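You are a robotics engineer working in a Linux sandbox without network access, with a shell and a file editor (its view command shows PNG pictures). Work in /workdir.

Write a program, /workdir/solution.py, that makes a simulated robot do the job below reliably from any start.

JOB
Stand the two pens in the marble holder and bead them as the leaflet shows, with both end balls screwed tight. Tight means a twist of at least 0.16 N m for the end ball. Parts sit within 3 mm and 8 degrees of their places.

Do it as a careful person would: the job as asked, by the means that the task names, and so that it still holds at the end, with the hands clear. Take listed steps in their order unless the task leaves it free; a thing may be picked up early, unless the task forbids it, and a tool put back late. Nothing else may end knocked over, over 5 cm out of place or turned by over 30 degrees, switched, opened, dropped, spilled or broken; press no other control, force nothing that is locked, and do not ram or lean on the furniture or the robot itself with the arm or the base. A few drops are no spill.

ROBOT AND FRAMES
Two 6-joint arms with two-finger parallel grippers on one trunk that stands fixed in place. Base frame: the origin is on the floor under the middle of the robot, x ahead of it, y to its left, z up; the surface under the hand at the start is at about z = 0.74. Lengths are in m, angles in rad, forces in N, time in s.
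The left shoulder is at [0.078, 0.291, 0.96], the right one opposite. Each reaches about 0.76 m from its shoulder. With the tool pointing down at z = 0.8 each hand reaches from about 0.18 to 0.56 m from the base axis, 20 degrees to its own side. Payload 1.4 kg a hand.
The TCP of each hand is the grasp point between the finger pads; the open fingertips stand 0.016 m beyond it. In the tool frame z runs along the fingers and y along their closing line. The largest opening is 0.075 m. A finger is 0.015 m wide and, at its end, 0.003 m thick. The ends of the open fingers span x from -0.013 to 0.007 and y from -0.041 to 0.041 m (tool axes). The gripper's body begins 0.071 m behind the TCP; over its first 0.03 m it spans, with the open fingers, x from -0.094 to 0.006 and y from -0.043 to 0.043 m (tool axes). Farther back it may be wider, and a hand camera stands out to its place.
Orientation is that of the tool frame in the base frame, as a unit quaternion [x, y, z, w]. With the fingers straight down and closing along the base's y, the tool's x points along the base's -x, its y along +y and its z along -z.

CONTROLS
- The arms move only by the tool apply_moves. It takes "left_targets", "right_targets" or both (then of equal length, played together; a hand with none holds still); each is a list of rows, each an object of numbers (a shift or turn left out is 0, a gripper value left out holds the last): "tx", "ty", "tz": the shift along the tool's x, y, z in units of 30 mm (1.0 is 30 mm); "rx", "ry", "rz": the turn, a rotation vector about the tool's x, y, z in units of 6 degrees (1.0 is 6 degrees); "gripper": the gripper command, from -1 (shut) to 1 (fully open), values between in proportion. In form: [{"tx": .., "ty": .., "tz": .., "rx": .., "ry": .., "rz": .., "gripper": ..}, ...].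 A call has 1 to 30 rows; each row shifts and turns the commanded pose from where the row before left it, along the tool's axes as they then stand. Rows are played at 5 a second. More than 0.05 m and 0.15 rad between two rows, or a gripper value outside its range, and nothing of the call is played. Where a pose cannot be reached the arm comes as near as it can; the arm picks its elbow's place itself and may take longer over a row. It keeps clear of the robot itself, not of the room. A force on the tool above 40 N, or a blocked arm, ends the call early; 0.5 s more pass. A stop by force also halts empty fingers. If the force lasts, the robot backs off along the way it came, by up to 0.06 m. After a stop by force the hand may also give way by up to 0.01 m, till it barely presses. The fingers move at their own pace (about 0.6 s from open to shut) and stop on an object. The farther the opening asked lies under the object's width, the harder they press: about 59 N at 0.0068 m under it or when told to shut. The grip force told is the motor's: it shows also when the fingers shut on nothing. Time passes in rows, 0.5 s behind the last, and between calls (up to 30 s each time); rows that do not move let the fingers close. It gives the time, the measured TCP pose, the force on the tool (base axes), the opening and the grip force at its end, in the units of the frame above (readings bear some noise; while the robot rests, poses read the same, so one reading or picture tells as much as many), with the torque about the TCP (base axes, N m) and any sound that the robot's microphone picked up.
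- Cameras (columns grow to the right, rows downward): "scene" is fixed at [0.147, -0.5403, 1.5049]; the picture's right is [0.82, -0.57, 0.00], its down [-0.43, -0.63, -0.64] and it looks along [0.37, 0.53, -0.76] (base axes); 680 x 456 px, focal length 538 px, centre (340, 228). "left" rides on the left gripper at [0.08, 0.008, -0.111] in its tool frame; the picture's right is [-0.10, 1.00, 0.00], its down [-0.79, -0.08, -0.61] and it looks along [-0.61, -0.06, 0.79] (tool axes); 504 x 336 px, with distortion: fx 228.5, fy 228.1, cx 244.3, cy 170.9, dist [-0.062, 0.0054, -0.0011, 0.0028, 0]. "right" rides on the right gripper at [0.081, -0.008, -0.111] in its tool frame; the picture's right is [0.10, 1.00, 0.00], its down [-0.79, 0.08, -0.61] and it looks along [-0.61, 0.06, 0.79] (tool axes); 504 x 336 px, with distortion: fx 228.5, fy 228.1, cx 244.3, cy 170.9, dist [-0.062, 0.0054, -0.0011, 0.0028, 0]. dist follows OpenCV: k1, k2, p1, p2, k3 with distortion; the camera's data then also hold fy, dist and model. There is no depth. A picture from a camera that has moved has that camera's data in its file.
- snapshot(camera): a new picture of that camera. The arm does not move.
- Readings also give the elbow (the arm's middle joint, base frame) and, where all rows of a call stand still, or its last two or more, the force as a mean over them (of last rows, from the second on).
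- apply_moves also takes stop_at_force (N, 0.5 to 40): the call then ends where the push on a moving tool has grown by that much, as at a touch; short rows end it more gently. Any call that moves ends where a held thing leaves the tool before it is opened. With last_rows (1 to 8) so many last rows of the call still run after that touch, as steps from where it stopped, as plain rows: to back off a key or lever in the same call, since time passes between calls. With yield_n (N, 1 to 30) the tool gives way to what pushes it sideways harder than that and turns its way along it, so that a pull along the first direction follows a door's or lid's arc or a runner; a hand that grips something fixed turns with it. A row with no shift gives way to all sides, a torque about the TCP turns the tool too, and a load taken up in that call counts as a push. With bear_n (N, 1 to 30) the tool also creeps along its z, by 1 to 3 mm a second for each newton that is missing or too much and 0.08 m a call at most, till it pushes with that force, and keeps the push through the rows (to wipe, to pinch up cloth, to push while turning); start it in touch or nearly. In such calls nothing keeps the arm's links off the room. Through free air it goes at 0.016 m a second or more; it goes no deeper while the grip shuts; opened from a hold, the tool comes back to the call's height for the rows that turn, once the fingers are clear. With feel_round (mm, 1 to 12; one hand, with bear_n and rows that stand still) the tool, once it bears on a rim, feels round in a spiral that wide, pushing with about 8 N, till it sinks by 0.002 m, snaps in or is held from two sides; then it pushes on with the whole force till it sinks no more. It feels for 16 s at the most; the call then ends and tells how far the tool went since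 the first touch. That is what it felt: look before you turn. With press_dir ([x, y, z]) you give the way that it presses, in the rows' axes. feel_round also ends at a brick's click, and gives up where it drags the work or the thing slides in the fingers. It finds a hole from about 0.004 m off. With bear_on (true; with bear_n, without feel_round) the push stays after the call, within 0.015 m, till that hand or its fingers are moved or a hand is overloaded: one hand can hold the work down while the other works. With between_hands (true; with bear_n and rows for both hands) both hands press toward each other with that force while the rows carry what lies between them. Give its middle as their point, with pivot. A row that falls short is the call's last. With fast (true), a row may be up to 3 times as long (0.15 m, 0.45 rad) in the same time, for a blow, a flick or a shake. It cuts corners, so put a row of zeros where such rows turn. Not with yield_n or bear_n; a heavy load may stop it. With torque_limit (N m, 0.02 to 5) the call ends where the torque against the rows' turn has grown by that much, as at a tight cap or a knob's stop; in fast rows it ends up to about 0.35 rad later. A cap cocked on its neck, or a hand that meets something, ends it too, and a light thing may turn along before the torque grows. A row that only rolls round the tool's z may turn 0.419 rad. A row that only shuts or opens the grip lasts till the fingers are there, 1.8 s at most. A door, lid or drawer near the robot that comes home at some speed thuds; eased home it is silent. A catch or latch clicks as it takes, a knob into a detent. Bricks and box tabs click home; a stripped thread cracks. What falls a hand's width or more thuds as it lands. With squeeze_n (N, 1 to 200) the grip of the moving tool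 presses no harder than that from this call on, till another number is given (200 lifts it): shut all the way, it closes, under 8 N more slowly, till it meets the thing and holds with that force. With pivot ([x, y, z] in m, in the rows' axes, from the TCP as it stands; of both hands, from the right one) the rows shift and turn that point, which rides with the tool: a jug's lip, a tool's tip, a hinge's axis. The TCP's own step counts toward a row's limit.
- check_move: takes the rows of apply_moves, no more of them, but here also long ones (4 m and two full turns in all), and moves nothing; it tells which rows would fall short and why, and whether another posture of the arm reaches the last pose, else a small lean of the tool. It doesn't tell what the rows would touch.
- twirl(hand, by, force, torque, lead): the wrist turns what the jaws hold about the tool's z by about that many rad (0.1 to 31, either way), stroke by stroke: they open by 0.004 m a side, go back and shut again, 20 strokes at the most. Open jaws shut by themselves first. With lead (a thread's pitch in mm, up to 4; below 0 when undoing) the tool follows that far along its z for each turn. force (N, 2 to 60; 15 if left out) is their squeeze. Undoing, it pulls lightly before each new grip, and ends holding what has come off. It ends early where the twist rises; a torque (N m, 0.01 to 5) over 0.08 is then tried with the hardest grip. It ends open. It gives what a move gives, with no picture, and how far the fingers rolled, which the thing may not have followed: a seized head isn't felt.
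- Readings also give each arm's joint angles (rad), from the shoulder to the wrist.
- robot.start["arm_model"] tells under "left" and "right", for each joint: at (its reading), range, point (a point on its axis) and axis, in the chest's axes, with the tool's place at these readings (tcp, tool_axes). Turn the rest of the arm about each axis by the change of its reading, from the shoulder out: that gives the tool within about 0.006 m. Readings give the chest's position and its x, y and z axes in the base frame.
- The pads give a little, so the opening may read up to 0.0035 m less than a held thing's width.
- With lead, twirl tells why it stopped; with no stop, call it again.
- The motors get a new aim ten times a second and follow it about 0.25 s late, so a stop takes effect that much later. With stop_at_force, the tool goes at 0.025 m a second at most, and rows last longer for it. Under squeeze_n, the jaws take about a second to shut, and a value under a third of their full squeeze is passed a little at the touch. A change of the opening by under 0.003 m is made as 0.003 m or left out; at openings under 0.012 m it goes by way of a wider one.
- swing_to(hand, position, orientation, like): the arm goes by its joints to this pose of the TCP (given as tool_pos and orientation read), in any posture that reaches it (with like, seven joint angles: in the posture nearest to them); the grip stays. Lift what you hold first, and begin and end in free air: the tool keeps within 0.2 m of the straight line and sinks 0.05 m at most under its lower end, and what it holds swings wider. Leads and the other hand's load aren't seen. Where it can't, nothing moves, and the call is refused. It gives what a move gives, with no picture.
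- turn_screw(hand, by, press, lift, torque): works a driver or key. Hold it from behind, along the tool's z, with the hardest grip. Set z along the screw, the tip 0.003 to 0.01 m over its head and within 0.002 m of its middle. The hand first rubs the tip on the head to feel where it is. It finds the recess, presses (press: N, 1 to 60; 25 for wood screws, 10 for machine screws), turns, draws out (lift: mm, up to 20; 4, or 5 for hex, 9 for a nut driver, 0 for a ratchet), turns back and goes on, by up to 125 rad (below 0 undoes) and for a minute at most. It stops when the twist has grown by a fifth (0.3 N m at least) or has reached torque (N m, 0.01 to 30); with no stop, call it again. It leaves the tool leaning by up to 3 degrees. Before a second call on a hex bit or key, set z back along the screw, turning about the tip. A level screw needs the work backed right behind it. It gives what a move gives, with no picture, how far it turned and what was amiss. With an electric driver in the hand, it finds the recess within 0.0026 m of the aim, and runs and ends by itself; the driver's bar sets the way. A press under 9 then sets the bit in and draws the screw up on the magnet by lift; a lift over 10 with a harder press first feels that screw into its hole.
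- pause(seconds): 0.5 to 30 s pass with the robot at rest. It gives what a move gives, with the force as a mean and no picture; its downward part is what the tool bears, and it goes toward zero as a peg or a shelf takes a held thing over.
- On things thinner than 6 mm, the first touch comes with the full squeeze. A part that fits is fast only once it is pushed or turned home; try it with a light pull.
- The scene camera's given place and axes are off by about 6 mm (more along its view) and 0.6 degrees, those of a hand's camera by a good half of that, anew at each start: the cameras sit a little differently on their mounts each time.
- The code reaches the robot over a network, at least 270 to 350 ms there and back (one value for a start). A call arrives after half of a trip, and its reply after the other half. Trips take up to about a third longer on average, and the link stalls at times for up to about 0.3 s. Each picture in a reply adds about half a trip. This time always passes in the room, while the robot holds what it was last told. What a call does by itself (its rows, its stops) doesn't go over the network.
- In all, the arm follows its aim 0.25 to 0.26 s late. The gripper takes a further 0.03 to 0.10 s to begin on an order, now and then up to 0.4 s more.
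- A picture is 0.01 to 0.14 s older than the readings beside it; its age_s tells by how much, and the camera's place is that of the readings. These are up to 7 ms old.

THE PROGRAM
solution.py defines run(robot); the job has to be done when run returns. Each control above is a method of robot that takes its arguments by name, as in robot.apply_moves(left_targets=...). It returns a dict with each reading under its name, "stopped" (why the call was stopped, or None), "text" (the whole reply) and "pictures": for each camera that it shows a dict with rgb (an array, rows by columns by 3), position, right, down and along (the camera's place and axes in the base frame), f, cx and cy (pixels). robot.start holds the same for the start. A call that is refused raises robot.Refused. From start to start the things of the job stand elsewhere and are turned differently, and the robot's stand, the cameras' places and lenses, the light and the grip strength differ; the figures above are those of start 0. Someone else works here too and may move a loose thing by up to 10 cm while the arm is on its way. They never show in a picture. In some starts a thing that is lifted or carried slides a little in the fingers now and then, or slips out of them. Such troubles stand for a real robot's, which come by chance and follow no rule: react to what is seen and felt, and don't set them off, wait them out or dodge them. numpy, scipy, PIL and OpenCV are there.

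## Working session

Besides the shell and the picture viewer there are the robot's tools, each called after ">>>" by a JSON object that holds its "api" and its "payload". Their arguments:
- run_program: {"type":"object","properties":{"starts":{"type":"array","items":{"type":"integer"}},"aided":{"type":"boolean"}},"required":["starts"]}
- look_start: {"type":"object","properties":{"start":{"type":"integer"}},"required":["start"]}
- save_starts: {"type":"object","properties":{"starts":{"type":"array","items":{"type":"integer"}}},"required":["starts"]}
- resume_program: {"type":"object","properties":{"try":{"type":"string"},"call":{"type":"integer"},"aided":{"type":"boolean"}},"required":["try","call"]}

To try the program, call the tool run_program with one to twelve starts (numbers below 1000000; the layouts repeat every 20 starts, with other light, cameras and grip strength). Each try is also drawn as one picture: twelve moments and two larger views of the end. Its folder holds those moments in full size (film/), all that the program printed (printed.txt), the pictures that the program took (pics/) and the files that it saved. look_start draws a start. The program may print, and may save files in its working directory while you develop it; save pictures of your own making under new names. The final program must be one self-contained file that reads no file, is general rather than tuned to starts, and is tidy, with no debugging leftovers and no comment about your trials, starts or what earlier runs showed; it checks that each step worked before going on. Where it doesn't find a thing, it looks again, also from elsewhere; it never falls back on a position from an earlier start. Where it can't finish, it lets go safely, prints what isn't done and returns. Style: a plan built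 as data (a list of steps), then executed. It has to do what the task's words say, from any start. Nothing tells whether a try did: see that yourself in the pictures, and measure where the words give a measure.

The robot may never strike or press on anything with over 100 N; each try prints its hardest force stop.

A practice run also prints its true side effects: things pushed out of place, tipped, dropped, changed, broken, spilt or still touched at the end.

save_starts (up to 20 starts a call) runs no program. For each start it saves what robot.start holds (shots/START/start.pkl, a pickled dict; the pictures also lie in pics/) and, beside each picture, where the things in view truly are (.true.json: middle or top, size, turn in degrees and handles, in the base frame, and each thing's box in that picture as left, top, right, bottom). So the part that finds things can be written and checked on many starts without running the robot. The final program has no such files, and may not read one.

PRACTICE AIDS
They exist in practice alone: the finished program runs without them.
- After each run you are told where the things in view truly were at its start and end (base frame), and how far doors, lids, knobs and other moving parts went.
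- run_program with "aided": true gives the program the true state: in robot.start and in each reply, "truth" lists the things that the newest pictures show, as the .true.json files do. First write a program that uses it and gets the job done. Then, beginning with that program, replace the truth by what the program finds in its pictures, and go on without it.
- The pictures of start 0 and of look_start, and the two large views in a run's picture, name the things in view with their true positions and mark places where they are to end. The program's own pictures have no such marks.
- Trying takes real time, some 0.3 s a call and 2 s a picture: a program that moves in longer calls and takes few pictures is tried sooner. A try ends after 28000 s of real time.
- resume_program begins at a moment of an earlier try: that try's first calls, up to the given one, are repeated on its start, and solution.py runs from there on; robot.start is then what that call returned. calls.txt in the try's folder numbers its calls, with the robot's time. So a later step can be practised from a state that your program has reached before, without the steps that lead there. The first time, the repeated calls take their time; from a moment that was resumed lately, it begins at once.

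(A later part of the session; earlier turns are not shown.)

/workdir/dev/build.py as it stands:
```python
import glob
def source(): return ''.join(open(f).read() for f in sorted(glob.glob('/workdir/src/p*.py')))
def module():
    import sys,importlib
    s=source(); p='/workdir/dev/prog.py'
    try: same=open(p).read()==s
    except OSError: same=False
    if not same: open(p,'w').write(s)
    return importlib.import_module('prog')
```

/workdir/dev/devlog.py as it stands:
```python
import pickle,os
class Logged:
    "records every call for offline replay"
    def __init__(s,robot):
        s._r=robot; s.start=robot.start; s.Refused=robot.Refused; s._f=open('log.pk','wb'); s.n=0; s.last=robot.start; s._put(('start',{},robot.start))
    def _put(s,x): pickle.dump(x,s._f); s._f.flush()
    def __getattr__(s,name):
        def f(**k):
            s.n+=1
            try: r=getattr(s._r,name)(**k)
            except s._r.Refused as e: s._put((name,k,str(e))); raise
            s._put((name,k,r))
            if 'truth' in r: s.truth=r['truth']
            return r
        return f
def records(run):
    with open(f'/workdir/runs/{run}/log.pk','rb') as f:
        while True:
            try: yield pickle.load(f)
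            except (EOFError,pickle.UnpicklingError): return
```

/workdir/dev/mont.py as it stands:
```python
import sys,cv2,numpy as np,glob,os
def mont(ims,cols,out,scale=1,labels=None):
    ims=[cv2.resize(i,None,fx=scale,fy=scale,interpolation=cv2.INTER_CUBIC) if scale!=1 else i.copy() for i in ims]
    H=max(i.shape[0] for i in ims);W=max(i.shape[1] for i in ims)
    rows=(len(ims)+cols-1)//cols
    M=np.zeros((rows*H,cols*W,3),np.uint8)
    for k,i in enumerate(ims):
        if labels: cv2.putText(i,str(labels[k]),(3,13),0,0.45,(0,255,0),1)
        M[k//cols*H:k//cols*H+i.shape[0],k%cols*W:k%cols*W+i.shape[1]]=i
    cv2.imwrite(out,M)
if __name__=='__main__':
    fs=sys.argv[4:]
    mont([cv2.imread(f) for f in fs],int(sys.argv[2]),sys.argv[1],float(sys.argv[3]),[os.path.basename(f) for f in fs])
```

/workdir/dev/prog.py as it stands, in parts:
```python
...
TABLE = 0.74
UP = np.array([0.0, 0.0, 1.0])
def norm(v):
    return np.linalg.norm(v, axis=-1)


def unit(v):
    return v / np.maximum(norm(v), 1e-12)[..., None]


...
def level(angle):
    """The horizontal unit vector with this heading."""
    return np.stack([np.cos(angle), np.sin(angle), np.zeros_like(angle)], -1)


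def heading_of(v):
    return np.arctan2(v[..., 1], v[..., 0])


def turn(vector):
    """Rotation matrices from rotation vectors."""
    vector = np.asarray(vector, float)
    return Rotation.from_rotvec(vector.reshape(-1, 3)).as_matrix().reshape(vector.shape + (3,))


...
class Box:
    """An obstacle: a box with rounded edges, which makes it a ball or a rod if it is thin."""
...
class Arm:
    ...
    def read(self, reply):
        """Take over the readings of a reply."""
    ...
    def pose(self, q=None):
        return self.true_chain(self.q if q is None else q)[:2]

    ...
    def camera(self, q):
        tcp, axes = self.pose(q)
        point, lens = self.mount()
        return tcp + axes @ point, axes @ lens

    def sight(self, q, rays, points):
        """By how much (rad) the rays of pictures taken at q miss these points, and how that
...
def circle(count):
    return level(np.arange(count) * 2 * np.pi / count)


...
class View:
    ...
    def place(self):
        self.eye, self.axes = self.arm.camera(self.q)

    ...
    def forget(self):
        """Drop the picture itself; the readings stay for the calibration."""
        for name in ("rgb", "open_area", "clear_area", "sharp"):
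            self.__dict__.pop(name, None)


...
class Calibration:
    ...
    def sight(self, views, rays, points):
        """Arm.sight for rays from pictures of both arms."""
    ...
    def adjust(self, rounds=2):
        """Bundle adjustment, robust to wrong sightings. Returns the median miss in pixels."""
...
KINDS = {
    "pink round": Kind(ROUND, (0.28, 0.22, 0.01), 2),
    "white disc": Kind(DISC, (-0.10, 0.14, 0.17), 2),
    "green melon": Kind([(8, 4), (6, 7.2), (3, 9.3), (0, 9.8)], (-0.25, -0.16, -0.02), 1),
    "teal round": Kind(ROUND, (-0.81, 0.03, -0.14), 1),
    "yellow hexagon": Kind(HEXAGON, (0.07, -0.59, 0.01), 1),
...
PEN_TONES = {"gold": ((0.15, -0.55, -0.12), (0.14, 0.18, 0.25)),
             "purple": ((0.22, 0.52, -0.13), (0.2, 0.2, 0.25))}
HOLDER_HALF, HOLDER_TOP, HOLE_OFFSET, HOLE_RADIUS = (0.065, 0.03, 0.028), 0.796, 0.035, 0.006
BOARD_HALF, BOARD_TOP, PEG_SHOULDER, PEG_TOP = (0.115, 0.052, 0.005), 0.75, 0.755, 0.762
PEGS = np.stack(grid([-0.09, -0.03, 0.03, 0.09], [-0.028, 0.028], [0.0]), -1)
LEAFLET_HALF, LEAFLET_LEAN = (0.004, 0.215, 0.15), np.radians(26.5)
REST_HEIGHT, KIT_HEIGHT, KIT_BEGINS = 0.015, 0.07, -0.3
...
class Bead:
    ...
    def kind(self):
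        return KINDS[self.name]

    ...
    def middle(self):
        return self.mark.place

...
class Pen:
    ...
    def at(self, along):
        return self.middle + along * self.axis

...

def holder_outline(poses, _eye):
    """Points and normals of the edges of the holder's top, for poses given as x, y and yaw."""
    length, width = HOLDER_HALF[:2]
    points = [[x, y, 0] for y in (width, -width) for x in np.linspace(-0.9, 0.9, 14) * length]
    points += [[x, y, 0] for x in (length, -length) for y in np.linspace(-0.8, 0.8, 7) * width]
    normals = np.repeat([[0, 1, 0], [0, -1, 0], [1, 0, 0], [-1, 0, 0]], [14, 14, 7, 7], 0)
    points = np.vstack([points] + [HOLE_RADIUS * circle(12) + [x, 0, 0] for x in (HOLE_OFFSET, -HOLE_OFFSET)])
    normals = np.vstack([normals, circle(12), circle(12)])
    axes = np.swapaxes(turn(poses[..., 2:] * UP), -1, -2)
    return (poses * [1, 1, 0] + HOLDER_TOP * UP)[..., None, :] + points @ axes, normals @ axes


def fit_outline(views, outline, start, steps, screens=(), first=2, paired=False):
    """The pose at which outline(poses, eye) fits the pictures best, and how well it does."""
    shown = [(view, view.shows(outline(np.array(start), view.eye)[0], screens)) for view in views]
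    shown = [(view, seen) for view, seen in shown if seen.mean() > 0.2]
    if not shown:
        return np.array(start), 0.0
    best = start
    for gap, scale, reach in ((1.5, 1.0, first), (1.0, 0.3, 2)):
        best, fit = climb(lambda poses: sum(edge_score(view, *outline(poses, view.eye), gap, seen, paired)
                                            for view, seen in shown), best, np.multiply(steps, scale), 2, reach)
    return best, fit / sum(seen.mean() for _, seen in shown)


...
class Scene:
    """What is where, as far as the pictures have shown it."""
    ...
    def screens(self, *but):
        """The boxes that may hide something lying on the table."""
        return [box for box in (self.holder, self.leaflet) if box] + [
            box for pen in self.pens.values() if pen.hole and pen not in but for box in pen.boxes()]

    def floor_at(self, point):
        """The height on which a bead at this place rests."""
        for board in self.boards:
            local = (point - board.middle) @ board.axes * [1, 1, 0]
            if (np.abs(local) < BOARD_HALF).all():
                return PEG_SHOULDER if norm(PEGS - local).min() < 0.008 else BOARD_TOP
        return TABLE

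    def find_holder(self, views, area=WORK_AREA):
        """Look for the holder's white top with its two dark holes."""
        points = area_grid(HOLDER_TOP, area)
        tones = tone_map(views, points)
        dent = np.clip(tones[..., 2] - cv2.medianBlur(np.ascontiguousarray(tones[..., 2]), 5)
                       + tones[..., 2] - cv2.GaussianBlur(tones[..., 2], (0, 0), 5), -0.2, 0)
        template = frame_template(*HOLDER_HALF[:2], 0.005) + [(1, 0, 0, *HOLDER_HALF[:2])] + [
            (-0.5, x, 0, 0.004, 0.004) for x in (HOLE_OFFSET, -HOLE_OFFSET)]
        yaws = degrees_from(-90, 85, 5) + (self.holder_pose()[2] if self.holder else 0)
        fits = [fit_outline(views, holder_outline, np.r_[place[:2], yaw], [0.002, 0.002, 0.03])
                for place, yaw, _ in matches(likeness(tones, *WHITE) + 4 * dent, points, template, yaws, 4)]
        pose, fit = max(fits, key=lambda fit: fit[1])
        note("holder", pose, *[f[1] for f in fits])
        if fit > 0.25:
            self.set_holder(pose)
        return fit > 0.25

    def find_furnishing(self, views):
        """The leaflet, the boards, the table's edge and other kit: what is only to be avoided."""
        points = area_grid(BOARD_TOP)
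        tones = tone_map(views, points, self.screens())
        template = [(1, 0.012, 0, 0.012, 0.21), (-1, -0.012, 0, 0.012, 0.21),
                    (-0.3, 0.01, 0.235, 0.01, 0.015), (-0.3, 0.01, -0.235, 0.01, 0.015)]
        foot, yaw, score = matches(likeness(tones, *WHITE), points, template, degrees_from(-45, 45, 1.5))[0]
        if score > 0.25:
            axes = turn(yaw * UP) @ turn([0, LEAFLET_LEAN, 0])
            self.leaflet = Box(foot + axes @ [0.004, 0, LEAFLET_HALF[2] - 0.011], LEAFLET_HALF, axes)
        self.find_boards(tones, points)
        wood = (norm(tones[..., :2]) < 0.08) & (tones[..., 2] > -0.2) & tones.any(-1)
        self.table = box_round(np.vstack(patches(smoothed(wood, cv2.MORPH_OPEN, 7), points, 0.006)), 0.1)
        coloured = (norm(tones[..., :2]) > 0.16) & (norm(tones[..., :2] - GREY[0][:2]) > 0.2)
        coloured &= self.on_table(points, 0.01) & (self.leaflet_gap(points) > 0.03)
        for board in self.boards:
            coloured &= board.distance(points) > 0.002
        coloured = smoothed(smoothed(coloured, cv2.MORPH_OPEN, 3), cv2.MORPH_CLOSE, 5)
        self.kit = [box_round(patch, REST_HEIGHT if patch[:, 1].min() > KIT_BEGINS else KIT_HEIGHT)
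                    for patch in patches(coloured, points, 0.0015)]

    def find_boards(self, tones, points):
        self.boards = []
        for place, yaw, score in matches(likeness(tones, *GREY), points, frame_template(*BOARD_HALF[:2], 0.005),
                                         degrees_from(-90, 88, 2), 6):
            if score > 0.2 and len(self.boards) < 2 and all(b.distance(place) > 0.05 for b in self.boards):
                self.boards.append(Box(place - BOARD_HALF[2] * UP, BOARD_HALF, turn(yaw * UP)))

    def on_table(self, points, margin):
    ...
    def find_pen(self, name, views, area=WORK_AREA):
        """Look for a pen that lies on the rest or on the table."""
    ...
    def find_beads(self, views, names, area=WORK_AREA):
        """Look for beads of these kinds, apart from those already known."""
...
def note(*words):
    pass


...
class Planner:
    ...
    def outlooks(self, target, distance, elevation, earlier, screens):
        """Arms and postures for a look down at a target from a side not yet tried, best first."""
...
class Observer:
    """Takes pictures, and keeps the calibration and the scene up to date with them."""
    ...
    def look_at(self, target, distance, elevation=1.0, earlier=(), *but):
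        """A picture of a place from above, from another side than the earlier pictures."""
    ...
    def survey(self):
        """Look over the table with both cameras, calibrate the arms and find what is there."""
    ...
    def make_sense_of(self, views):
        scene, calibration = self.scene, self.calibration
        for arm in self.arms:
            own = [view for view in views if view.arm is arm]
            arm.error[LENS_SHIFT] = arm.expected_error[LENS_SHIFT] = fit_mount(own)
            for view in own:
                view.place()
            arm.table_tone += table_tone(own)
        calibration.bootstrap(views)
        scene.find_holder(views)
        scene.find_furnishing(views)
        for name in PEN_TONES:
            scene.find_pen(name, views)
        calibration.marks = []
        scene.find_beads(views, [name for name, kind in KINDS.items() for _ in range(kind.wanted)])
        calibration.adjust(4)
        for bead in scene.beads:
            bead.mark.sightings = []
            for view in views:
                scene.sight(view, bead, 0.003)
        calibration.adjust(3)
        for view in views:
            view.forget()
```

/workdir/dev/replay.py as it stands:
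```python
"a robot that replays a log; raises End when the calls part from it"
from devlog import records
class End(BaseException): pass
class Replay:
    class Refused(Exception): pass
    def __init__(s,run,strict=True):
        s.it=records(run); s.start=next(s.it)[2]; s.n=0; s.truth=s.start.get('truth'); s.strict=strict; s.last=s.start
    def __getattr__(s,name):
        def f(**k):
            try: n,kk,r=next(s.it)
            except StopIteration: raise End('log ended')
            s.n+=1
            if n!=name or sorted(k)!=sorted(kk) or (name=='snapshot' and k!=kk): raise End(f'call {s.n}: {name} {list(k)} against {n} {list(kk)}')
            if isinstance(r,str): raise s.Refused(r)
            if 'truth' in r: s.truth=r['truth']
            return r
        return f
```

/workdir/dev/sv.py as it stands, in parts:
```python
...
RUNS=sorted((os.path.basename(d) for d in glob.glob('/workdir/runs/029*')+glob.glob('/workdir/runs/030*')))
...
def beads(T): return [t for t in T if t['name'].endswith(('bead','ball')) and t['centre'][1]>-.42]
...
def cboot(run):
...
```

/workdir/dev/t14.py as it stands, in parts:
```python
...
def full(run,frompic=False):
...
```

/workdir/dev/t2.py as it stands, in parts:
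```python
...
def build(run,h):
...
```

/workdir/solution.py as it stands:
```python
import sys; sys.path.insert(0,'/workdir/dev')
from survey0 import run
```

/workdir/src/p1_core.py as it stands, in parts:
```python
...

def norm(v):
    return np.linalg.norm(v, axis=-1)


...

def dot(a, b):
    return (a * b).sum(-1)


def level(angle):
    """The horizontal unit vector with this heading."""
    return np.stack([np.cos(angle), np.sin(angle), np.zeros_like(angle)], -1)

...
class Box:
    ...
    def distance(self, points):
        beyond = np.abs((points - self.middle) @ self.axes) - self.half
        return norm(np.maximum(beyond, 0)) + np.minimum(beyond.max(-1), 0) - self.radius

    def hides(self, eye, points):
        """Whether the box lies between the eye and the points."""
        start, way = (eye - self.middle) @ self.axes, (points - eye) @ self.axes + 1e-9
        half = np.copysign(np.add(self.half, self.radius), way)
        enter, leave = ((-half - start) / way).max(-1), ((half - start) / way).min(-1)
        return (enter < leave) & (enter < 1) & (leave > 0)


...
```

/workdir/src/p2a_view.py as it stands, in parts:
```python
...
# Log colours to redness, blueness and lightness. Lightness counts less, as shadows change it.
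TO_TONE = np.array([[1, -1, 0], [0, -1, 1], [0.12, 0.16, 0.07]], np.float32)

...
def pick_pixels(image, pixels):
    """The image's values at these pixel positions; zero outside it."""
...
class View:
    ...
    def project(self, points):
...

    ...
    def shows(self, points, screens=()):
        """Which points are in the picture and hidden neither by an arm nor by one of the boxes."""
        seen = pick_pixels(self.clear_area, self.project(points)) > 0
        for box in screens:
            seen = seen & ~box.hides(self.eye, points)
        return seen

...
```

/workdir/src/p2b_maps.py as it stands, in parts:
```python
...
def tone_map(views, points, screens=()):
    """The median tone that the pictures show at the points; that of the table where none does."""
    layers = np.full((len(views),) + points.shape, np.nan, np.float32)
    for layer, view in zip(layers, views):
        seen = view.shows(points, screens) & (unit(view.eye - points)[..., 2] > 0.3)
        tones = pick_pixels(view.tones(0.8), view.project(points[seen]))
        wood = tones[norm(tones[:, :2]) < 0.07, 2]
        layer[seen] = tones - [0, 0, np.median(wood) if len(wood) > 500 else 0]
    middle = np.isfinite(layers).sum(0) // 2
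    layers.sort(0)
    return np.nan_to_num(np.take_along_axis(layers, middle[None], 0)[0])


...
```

View /workdir/tmp/m.png

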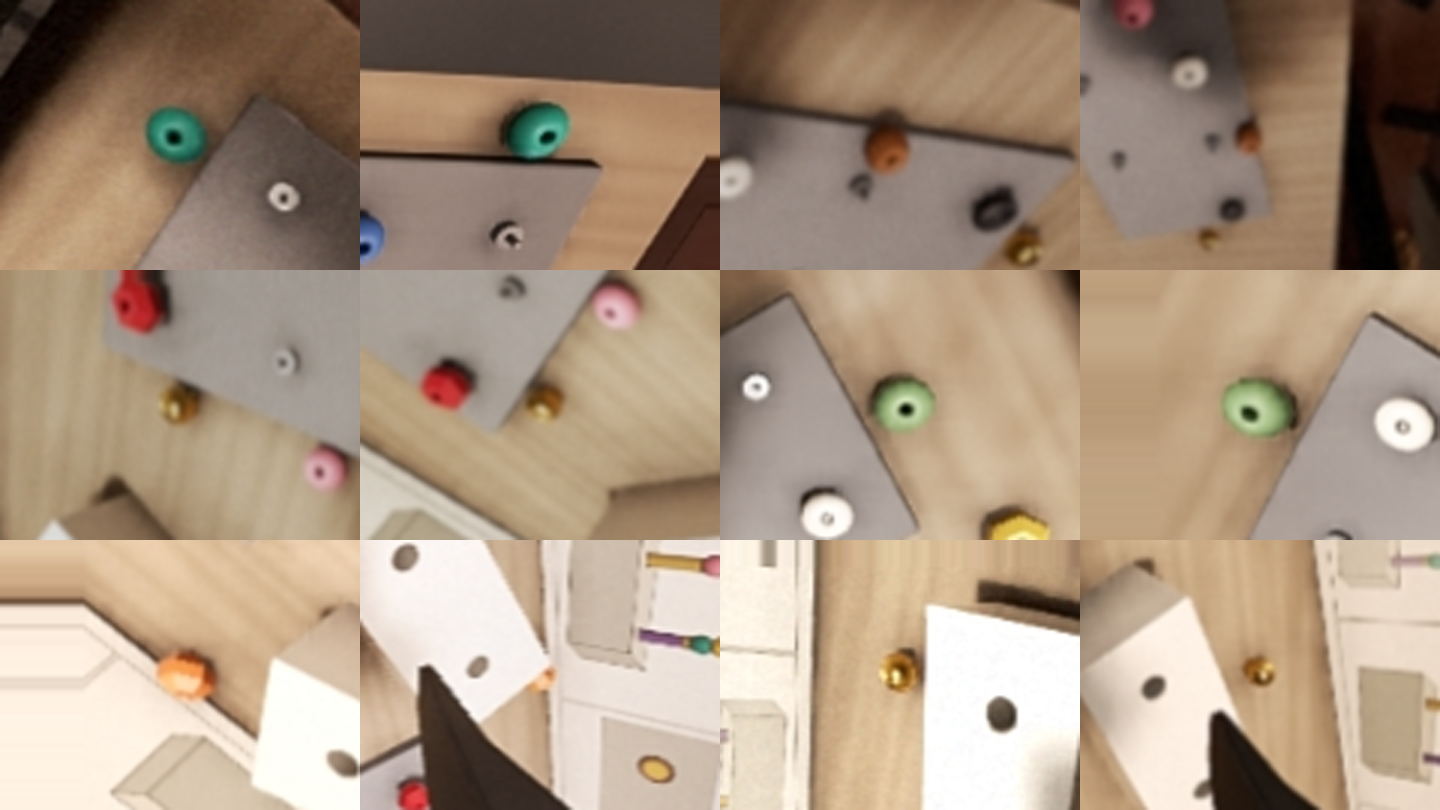

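```bash
cd /workdir; python3 - <<'EOF'
p='src/p4_scene.py'; s=open(p).read()
a=s.index('def holder_outline('); b=s.index('def fit_outline(')
s=s[:a]+'''def rectangle_outline(half_x, half_y, height):
    points = [[x, y, height] for y in (half_y, -half_y) for x in np.linspace(-0.9, 0.9, 14) * half_x]
    points += [[x, y, height] for x in (half_x, -half_x) for y in np.linspace(-0.8, 0.8, 7) * half_y]
    return np.array(points), np.repeat([[0, 1, 0], [0, -1, 0], [1, 0, 0], [-1, 0, 0]], [14, 14, 7, 7], 0)


def placed(*outlines):
    """A function that gives the points and normals of outlines for poses (x, y and yaw)."""
    points, normals = (np.vstack(part) for part in zip(*outlines))

    def at_poses(poses, _eye):
        axes = np.swapaxes(turn(poses[..., 2:] * UP), -1, -2)
        return (poses * [1, 1, 0])[..., None, :] + points @ axes, normals @ axes
    return at_poses


HOLDER_OUTLINE = placed(rectangle_outline(*HOLDER_HALF[:2], HOLDER_TOP), *(
    (HOLE_RADIUS * circle(12) + [x, 0, HOLDER_TOP], circle(12)) for x in (HOLE_OFFSET, -HOLE_OFFSET)))
BOARD_OUTLINE = placed(rectangle_outline(*BOARD_HALF[:2], BOARD_TOP))
LEAFLET_OUTLINE = placed(
    (np.linspace([0, -0.2, TABLE], [0, 0.2, TABLE], 40), np.tile([-1, 0, 0], (40, 1))),
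    *((np.linspace([0, y, TABLE], [0.1 * np.tan(LEAFLET_LEAN), y, TABLE + 0.1], 10), np.tile([0, y, 0], (10, 1)))
      for y in (LEAFLET_HALF[1], -LEAFLET_HALF[1])))


'''+s[b:]
s=s.replace("fit_outline(views, holder_outline,","fit_outline(views, HOLDER_OUTLINE,")
s=s.replace("(0.004, 0.215, 0.15)","(0.002, 0.21, 0.15)")
s=s.replace('''            axes = turn(yaw * UP) @ turn([0, LEAFLET_LEAN, 0])
            self.leaflet = Box(foot + axes @ [0.004, 0, LEAFLET_HALF[2] - 0.011], LEAFLET_HALF, axes)
        self.find_boards(tones, points)
''','''            pose, fit = fit_outline(views, LEAFLET_OUTLINE, np.r_[foot[:2] - 0.005 * level(yaw)[:2], yaw],
                                  [0.002, 0.004, 0.01], self.screens(), 3)
            note("leaflet", turn(-yaw*UP)@(pose-foot), pose[2]-yaw, fit)
            axes = turn(pose[2] * UP) @ turn([0, LEAFLET_LEAN, 0])
            self.leaflet = Box(np.r_[pose[:2], TABLE] + axes @ (LEAFLET_HALF * np.array([1, 0, 1])),
                               LEAFLET_HALF, axes)
        self.find_boards(views, tones, points)
''')
s=s.replace("def find_boards(self, tones, points):","def find_boards(self, views, tones, points):")
s=s.replace('''                self.boards.append(Box(place - BOARD_HALF[2] * UP, BOARD_HALF, turn(yaw * UP)))
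''','''                pose, fit = fit_outline(views, BOARD_OUTLINE, np.r_[place[:2], yaw], [0.002, 0.002, 0.02],
                                   self.screens(), 3)
                note("board", (pose-place), pose[2]-yaw, fit)
                self.boards.append(Box(np.r_[pose[:2], BOARD_TOP - BOARD_HALF[2]], BOARD_HALF, turn(pose[2] * UP)))
''')
s=s.replace('''            local = (point - board.middle) @ board.axes * [1, 1, 0]
            if (np.abs(local) < BOARD_HALF).all():''','''            local = (point - board.middle) @ board.axes * [1, 1, 0]
            if (np.abs(local) - BOARD_HALF < 0.004).all():''')
open(p,'w').write(s)
EOF
cd dev; cat > t15.py <<'EOF'
from sv import *
import prog
for run in RUNS[int(sys.argv[1])::2]:
    A,V,T,C=cboot(run); S=Scene(C); N=[]; prog.note=lambda *w:N.append(w)
    S.find_holder(V); S.find_furnishing(V)
    pg=np.vstack([b.middle+PEGS@b.axes.T for b in S.boards]); on=[t for t in T if t['kind'] in('white','black','red','blue') and t['centre'][2]>.7585 and t['centre'][1]>-.4]
    print(run[-2:],*['%s %.1f %.1f %.1f %.2f|'%(n[0][0],*n[1][:2]*1e3,np.degrees(n[2]),n[3]) for n in N[1:]],np.array([norm((pg-t['p'])[:,:2]).min()*1e3 for t in on]).round(1),[t['name'] for t in T if 'board' in t['name'] or 'leaf' in t['name']])
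EOF
python3 -c "import build; build.module()"; python3 t15.py 0 > ../tmp/a.txt & python3 t15.py 1 > ../tmp/b.txt; wait; sort ../tmp/a.txt ../tmp/b.txt
```

```text
40 l 5.7 -4.0 1.3 0.31| b 1.1 -2.1 0.3 0.38| b 0.5 0.8 -0.6 0.36| [2.2 1.4 2.8 1.4] ['bead board', 'bead board']
41 l 4.8 -3.9 1.7 0.31| b -0.1 -0.7 0.4 0.40| b 1.3 -0.4 0.3 0.40| [0.6 0.  0.5 0.7 0.9] ['bead board', 'bead board']
42 l 5.2 0.5 -1.0 0.37| b -0.6 -1.0 0.4 0.35| b 1.0 -0.4 -0.7 0.36| [2.  0.6 0.3 2.8 2.7] ['bead board', 'bead board']
43 l 4.9 3.7 -1.3 0.31| b -1.0 -0.6 0.4 0.41| b -0.8 1.0 0.1 0.40| [0.6 1.3 0.6 1.8] ['bead board', 'bead board']
44 l 5.3 2.0 -0.0 0.33| b -0.7 -0.9 0.9 0.44| b 1.1 -0.6 0.4 0.37| [3.4 1.2 4.  1.3] ['bead board', 'bead board']
45 l 5.0 -1.8 0.8 0.30| b 0.8 -0.6 -0.2 0.37| b 0.9 1.4 -0.9 0.36| [3.5 2.3 4.3 2.3] ['bead board', 'bead board']
46 l 4.5 -4.3 2.6 0.31| b 0.7 -2.1 -0.4 0.39| b 1.8 1.0 -1.0 0.37| [2.1 2.1 2.8 2.8] ['bead board', 'bead board']
47 l 5.1 1.9 -1.2 0.33| b -0.1 -0.6 -0.3 0.44| b 0.2 -0.2 0.3 0.43| [2.  1.7 2.8 1.2] ['bead board', 'bead board']
48 l 4.9 -5.0 2.1 0.29| b 0.6 -0.1 -0.5 0.40| b -1.0 -0.1 0.0 0.40| [2.6 1.2 2.3 1.3] ['bead board', 'bead board']
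49 l 5.1 0.3 -1.2 0.42| b 0.3 -0.5 -1.0 0.39| b -0.8 1.2 0.6 0.42| [0.7 1.7 0.8 0.6 1.7] ['bead board', 'bead board', 'leaflet']
50 l 5.2 1.2 0.0 0.40| b 0.8 -0.7 -1.3 0.42| b -0.6 -0.1 0.4 0.41| [1.4 1.  1.6 1.4 1.2] ['bead board', 'bead board', 'leaflet']
51 l 5.3 -2.1 1.7 0.33| b -0.3 -1.2 -0.4 0.41| b -0.1 -0.3 0.1 0.39| [1.7 1.  1.3 0.6] ['bead board', 'bead board']
52 l 5.1 0.7 -1.6 0.31| b 0.8 -0.6 0.8 0.34| b 0.9 0.6 -0.7 0.34| [0.7 1.7 0.7 2.2 3.7] ['bead board', 'bead board']
53 l 6.2 -7.7 1.5 0.37| b 0.5 -0.3 0.8 0.37| b 1.1 0.3 -0.3 0.40| [2.1 2.6 2.  1.4 1.8] ['bead board', 'bead board']
54 l 5.1 -0.1 0.7 0.32| b -0.2 -0.5 -0.9 0.40| b 0.5 0.1 -0.6 0.37| [1.8 0.4 2.1 0.4] ['bead board', 'bead board']
55 l 5.0 -3.5 1.8 0.32| b 0.9 -1.3 -0.3 0.37| b 0.8 -0.5 -0.1 0.33| [2.4 0.8 3.  3.  0.9] ['bead board', 'bead board']
56 l 5.0 -3.5 2.9 0.34| b 0.4 0.1 0.4 0.41| b -0.6 0.1 -1.2 0.40| [2.6 1.8 3.2] ['bead board', 'bead board']
57 l 5.0 1.4 -1.8 0.33| b 1.3 -1.0 -0.0 0.40| b -0.7 0.3 0.5 0.36| [4.4 0.8 4.4 2.2] ['bead board', 'bead board']
58 l 5.5 4.6 -2.2 0.36| b 1.3 -1.2 -0.1 0.39| b 0.0 -0.5 -0.6 0.41| [1.2 2.6 1.6 2.8] ['bead board', 'bead board']
59 l 5.3 7.1 -1.6 0.33| b -0.7 -0.1 -0.9 0.42| b 1.0 -2.0 -1.3 0.45| [1.9 1.2 1.7 0.9] ['bead board', 'bead board']
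```

```bash
cd /workdir; sed -i 's/np.r_\[foot\[:2\] - 0.005 \* level(yaw)\[:2\], yaw\]/np.r_[foot[:2] + 0.01 * level(yaw)[:2], yaw]/' src/p4_scene.py; cd dev; python3 -c "import build; build.module()"; python3 t15.py 0 > ../tmp/a.txt & python3 t15.py 1 > ../tmp/b.txt; wait; sort ../tmp/a.txt ../tmp/b.txt | cut -d'|' -f1 | tr '\n' '|'; python3 - <<'EOF'
import sys; sys.path.insert(0,'/workdir/dev')
from sv import *
for r in ('029_start49','030_start50'):
    A,V,T,C=cboot(r); S=Scene(C); S.find_holder(V); S.find_furnishing(V)
    print([t for t in T if t['name']=='leaflet'],S.leaflet.middle*1e3,np.degrees(heading_of(S.leaflet.axes[:,0]))); print([t for t in T if 'board' in t['name']][0])
EOF
```

```text
40 l 11.4 -0.8 -0.5 0.42|41 l 9.4 -1.2 -0.0 0.44|42 l 8.3 -1.1 0.4 0.46|43 l 11.3 1.4 0.2 0.37|44 l 9.4 4.2 -0.9 0.41|45 l 10.1 0.3 -0.8 0.42|46 l 11.4 -3.1 0.3 0.41|47 l 11.4 -0.2 0.7 0.42|48 l 12.1 -0.8 -0.9 0.36|49 l 6.7 0.2 -0.8 0.45|50 l 6.6 0.5 0.3 0.43|51 l 8.3 -1.1 0.9 0.38|52 l 9.4 -0.4 -0.1 0.44|53 l 9.1 -4.7 0.1 0.46|54 l 8.6 1.1 -0.3 0.40|55 l 8.4 -1.3 0.3 0.42|56 l 13.2 -0.6 0.4 0.47|57 l 11.5 -0.8 0.1 0.45|58 l 10.5 3.2 -0.8 0.45|59 l 12.8 3.9 -1.1 0.44|[{'name': 'leaflet', 'centre': [0.617, -0.11, 0.873], 'size': [0.42, 0.193, 0.265], 'yaw': -96.0, 'tilt': 0, 'foot_top_z': [0.74, 1.005], 'kind': 'leaflet', 'p': array([ 0.61, -0.1 ,  0.87]), 'y': np.float64(-1.6633254615081863)}] [587.1  -98.59 873.35] -5.251720627211641
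{'name': 'bead board', 'centre': [0.355, 0.19, 0.751], 'size': [0.104, 0.23, 0.022], 'yaw': -90.0, 'tilt': 0, 'foot_top_z': [0.74, 0.761], 'kind': 'bead board', 'p': array([0.35, 0.19, 0.75]), 'y': np.float64(-1.5586057063885264)}
[{'name': 'leaflet', 'centre': [0.626, -0.079, 0.873], 'size': [0.42, 0.193, 0.265], 'yaw': -87.0, 'tilt': 0, 'foot_top_z': [0.74, 1.005], 'kind': 'leaflet', 'p': array([ 0.63, -0.08,  0.87]), 'y': np.float64(-1.5100743550735478)}] [601.12 -79.19 873.35] 3.2841870663848884
{'name': 'bead board', 'centre': [0.355, 0.14, 0.751], 'size': [0.104, 0.23, 0.022], 'yaw': -90.0, 'tilt': 0, 'foot_top_z': [0.74, 0.761], 'kind': 'bead board', 'p': array([0.35, 0.14, 0.75]), 'y': np.float64(-1.5624342326333778)}
```

```bash
cd /workdir; python3 - <<'EOF'
p='src/p6_look.py'; s=open(p).read()
s=s.replace('''        scene.find_holder(views)
        scene.find_furnishing(views)
        for name in PEN_TONES:
            scene.find_pen(name, views)
        calibration.marks = []
        scene.find_beads(views, [name for name, kind in KINDS.items() for _ in range(kind.wanted)])
        calibration.adjust(4)
        for bead in scene.beads:
            bead.mark.sightings = []
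            for view in views:
                scene.sight(view, bead, 0.003)
        calibration.adjust(3)
''','''        for _ in range(2):
            scene.beads, calibration.marks = [], []
            scene.find_holder(views)
            scene.find_furnishing(views)
            for name in PEN_TONES:
                scene.find_pen(name, views)
            scene.find_beads(views, [name for name, kind in KINDS.items() for _ in range(kind.wanted)])
            calibration.adjust(4)
''')
open(p,'w').write(s)
EOF
cat > dev/collect.py <<'EOF'
import sys; sys.path[:0]=['/workdir/dev']
from prog import *
from devlog import Logged
def run(robot):
    O=Observer(Logged(robot)); O.survey(); S=O.scene
    todo=[(b.middle,b) for b in S.beads if b.name not in('black disc','red hexagon','blue round')]+[(p.at(-.02),None) for p in S.pens.values()]
    for target,b in sorted(todo,key=lambda t:-t[0][1]):
        vs=[]
        for k in range(3 if b else 2):
            try: vs.append(O.look_at(target,0.18 if b else 0.2,[1.15,.8,.8][k],vs))
            except Trouble as t: print(t)
        for v in vs: v.forget()
EOF
cd dev; python3 -c "import build; build.module()"; cd ..; echo "import sys; sys.path.insert(0,'/workdir/dev')
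from collect import run" > solution.py; cd dev; cat > t19.py <<'EOF'
from t16 import *
t0=time.time(); O=Observer(Replay(RUNS[0])); O.survey(); print(time.time()-t0)
for b in O.scene.beads[:4]:
    t0=time.time(); o=O.planner.outlooks(b.middle,.18,1.1,[],O.scene.screens()); e=[a.camera(q)[0]-b.middle for a,q in o]; print(time.time()-t0,[(a.name[0],norm(x).round(2),np.degrees(np.arcsin(unit(x)[2])).round()) for (a,q),x in zip(o,e)][:2])
import resource; print(resource.getrusage(0).ru_maxrss/1e3)
EOF
python3 t19.py
```

```text
37.786335945129395
0.05266118049621582 [('l', np.float64(0.18), np.float64(63.0)), ('l', np.float64(0.18), np.float64(62.0))]
0.05357980728149414 [('r', np.float64(0.18), np.float64(63.0)), ('r', np.float64(0.18), np.float64(63.0))]
0.048413991928100586 [('l', np.float64(0.18), np.float64(63.0)), ('l', np.float64(0.18), np.float64(63.0))]
0.0505070686340332 [('r', np.float64(0.18), np.float64(63.0)), ('r', np.float64(0.18), np.float64(63.0))]
234.084
```

```bash
cd /workdir/dev; cat > t19.py <<'EOF'
from t16 import *
import cProfile,pstats,resource
print(resource.getrusage(0).ru_maxrss/1e3)
O=Observer(Replay(RUNS[0])); cProfile.run('O.survey()','/tmp/prof'); pstats.Stats('/tmp/prof').sort_stats('cumtime').print_stats(22)
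print(resource.getrusage(0).ru_maxrss/1e3)
EOF
python3 t19.py | cut -c1-130 | grep -v '^$' | sed 's#/workdir/dev/##'
```

```text
92.752
Tue Dec 29 16:26:21 2026    /tmp/prof
         3107668 function calls (3107646 primitive calls) in 36.167 seconds
   Ordered by: cumulative time
   List reduced from 417 to 22 due to restriction <22>
   ncalls  tottime  percall  cumtime  percall filename:lineno(function)
        1    0.000    0.000   36.167   36.167 {built-in method builtins.exec}
        1    0.000    0.000   36.167   36.167 <string>:1(<module>)
        1    0.000    0.000   36.167   36.167 prog.py:1460(survey)
        1    0.001    0.001   35.594   35.594 prog.py:1474(make_sense_of)
        4    0.004    0.001   15.909    3.977 prog.py:1134(find_pen)
    58063   13.171    0.000   13.171    0.000 {method 'reduce' of 'numpy.ufunc' objects}
       12    0.871    0.073   11.389    0.949 prog.py:665(tone_map)
     1639    0.026    0.000   11.122    0.007 prog.py:566(shows)
     1826    2.676    0.001    9.308    0.005 prog.py:101(hides)
      100    0.529    0.005    8.522    0.085 prog.py:719(blob_map)
        2    0.005    0.002    8.512    4.256 prog.py:1168(find_beads)
        4    0.262    0.065    7.825    1.956 prog.py:759(shared_blobs)
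      330    0.014    0.000    7.590    0.023 prog.py:490(climb)
     1792    0.010    0.000    7.384    0.004 {built-in method builtins.sum}
       26    0.002    0.000    7.165    0.276 prog.py:1006(fit_outline)
      174    0.000    0.000    7.051    0.041 prog.py:1014(<lambda>)
     2881    0.008    0.000    7.047    0.002 prog.py:1014(<genexpr>)
     3529    0.613    0.000    6.423    0.002 prog.py:609(edge_score)
        2    0.004    0.002    6.132    3.066 prog.py:1089(find_furnishing)
       14    0.948    0.068    5.950    0.425 prog.py:682(matches)
    22726    0.027    0.000    5.266    0.000 prog.py:31(norm)
235.328
```

```bash
cd /workdir; python3 - <<'EOF'
p='src/p1_core.py'; s=open(p).read()
s=s.replace('''def norm(v):
    return np.linalg.norm(v, axis=-1)
''','''def dot(a, b):
    return np.einsum("...i,...i", a, b)


def norm(v):
    return np.sqrt(dot(v, v))
''').replace('''def dot(a, b):
    return (a * b).sum(-1)


''','''def largest(v):
    return np.maximum(np.maximum(v[..., 0], v[..., 1]), v[..., 2])


''')
s=s.replace("np.minimum(beyond.max(-1), 0)","np.minimum(largest(beyond), 0)")
s=s.replace("enter, leave = ((-half - start) / way).max(-1), ((half - start) / way).min(-1)","enter, leave = largest((-half - start) / way), -largest((start - half) / way)")
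open(p,'w').write(s)
p='src/p2a_view.py'; s=open(p).read()
s=s.replace('''        seen = pick_pixels(self.clear_area, self.project(points)) > 0
        for box in screens:
            seen = seen & ~box.hides(self.eye, points)
''','''        seen = np.array(pick_pixels(self.clear_area, self.project(points)) > 0)
        for box in screens:
            seen[seen.copy()] = ~box.hides(self.eye, points[seen])
''')
open(p,'w').write(s)
p='src/p2b_maps.py'; s=open(p).read()
s=s.replace("np.full((len(views),) + points.shape, np.nan, np.float32)","np.full((len(views),) + points.shape, np.nan, np.float16)")
s=s.replace("return np.nan_to_num(np.take_along_axis(layers, middle[None], 0)[0])","return np.nan_to_num(np.float32(np.take_along_axis(layers, middle[None], 0)[0]))")
s=s.replace("np.float16","np.float32").replace("np.nan_to_num(np.float32(np.take_along_axis(layers, middle[None], 0)[0]))","np.nan_to_num(np.take_along_axis(layers, middle[None], 0)[0])")
open(p,'w').write(s)
p='src/p6_look.py'; s=open(p).read()
s=s.replace('''            for name in PEN_TONES:
                scene.find_pen(name, views)
''','''            for name in PEN_TONES:
                if name not in scene.pens:
                    scene.find_pen(name, views)
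''')
open(p,'w').write(s)
EOF
cd dev; python3 t19.py | cut -c1-130 | grep -v '^$' | sed 's#/workdir/dev/##' | head -20
```

```text
92.656
Tue Dec 29 16:26:57 2026    /tmp/prof
         2910783 function calls (2910761 primitive calls) in 20.635 seconds
   Ordered by: cumulative time
   List reduced from 418 to 22 due to restriction <22>
   ncalls  tottime  percall  cumtime  percall filename:lineno(function)
        1    0.000    0.000   20.635   20.635 {built-in method builtins.exec}
        1    0.000    0.000   20.635   20.635 <string>:1(<module>)
        1    0.000    0.000   20.635   20.635 prog.py:1464(survey)
        1    0.002    0.002   19.962   19.962 prog.py:1478(make_sense_of)
        2    0.002    0.001    5.175    2.588 prog.py:1138(find_pen)
       10    0.940    0.094    5.171    0.517 prog.py:686(matches)
        2    0.004    0.002    5.152    2.576 prog.py:1093(find_furnishing)
      100    0.539    0.005    5.024    0.050 prog.py:723(blob_map)
        2    0.003    0.002    4.790    2.395 prog.py:1172(find_beads)
        4    0.235    0.059    4.184    1.046 prog.py:763(shared_blobs)
      318    0.014    0.000    4.149    0.013 prog.py:494(climb)
     1738    0.010    0.000    4.061    0.002 {built-in method builtins.sum}
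       20    0.001    0.000    3.763    0.188 prog.py:1010(fit_outline)
        8    0.595    0.074    3.741    0.468 prog.py:669(tone_map)
```

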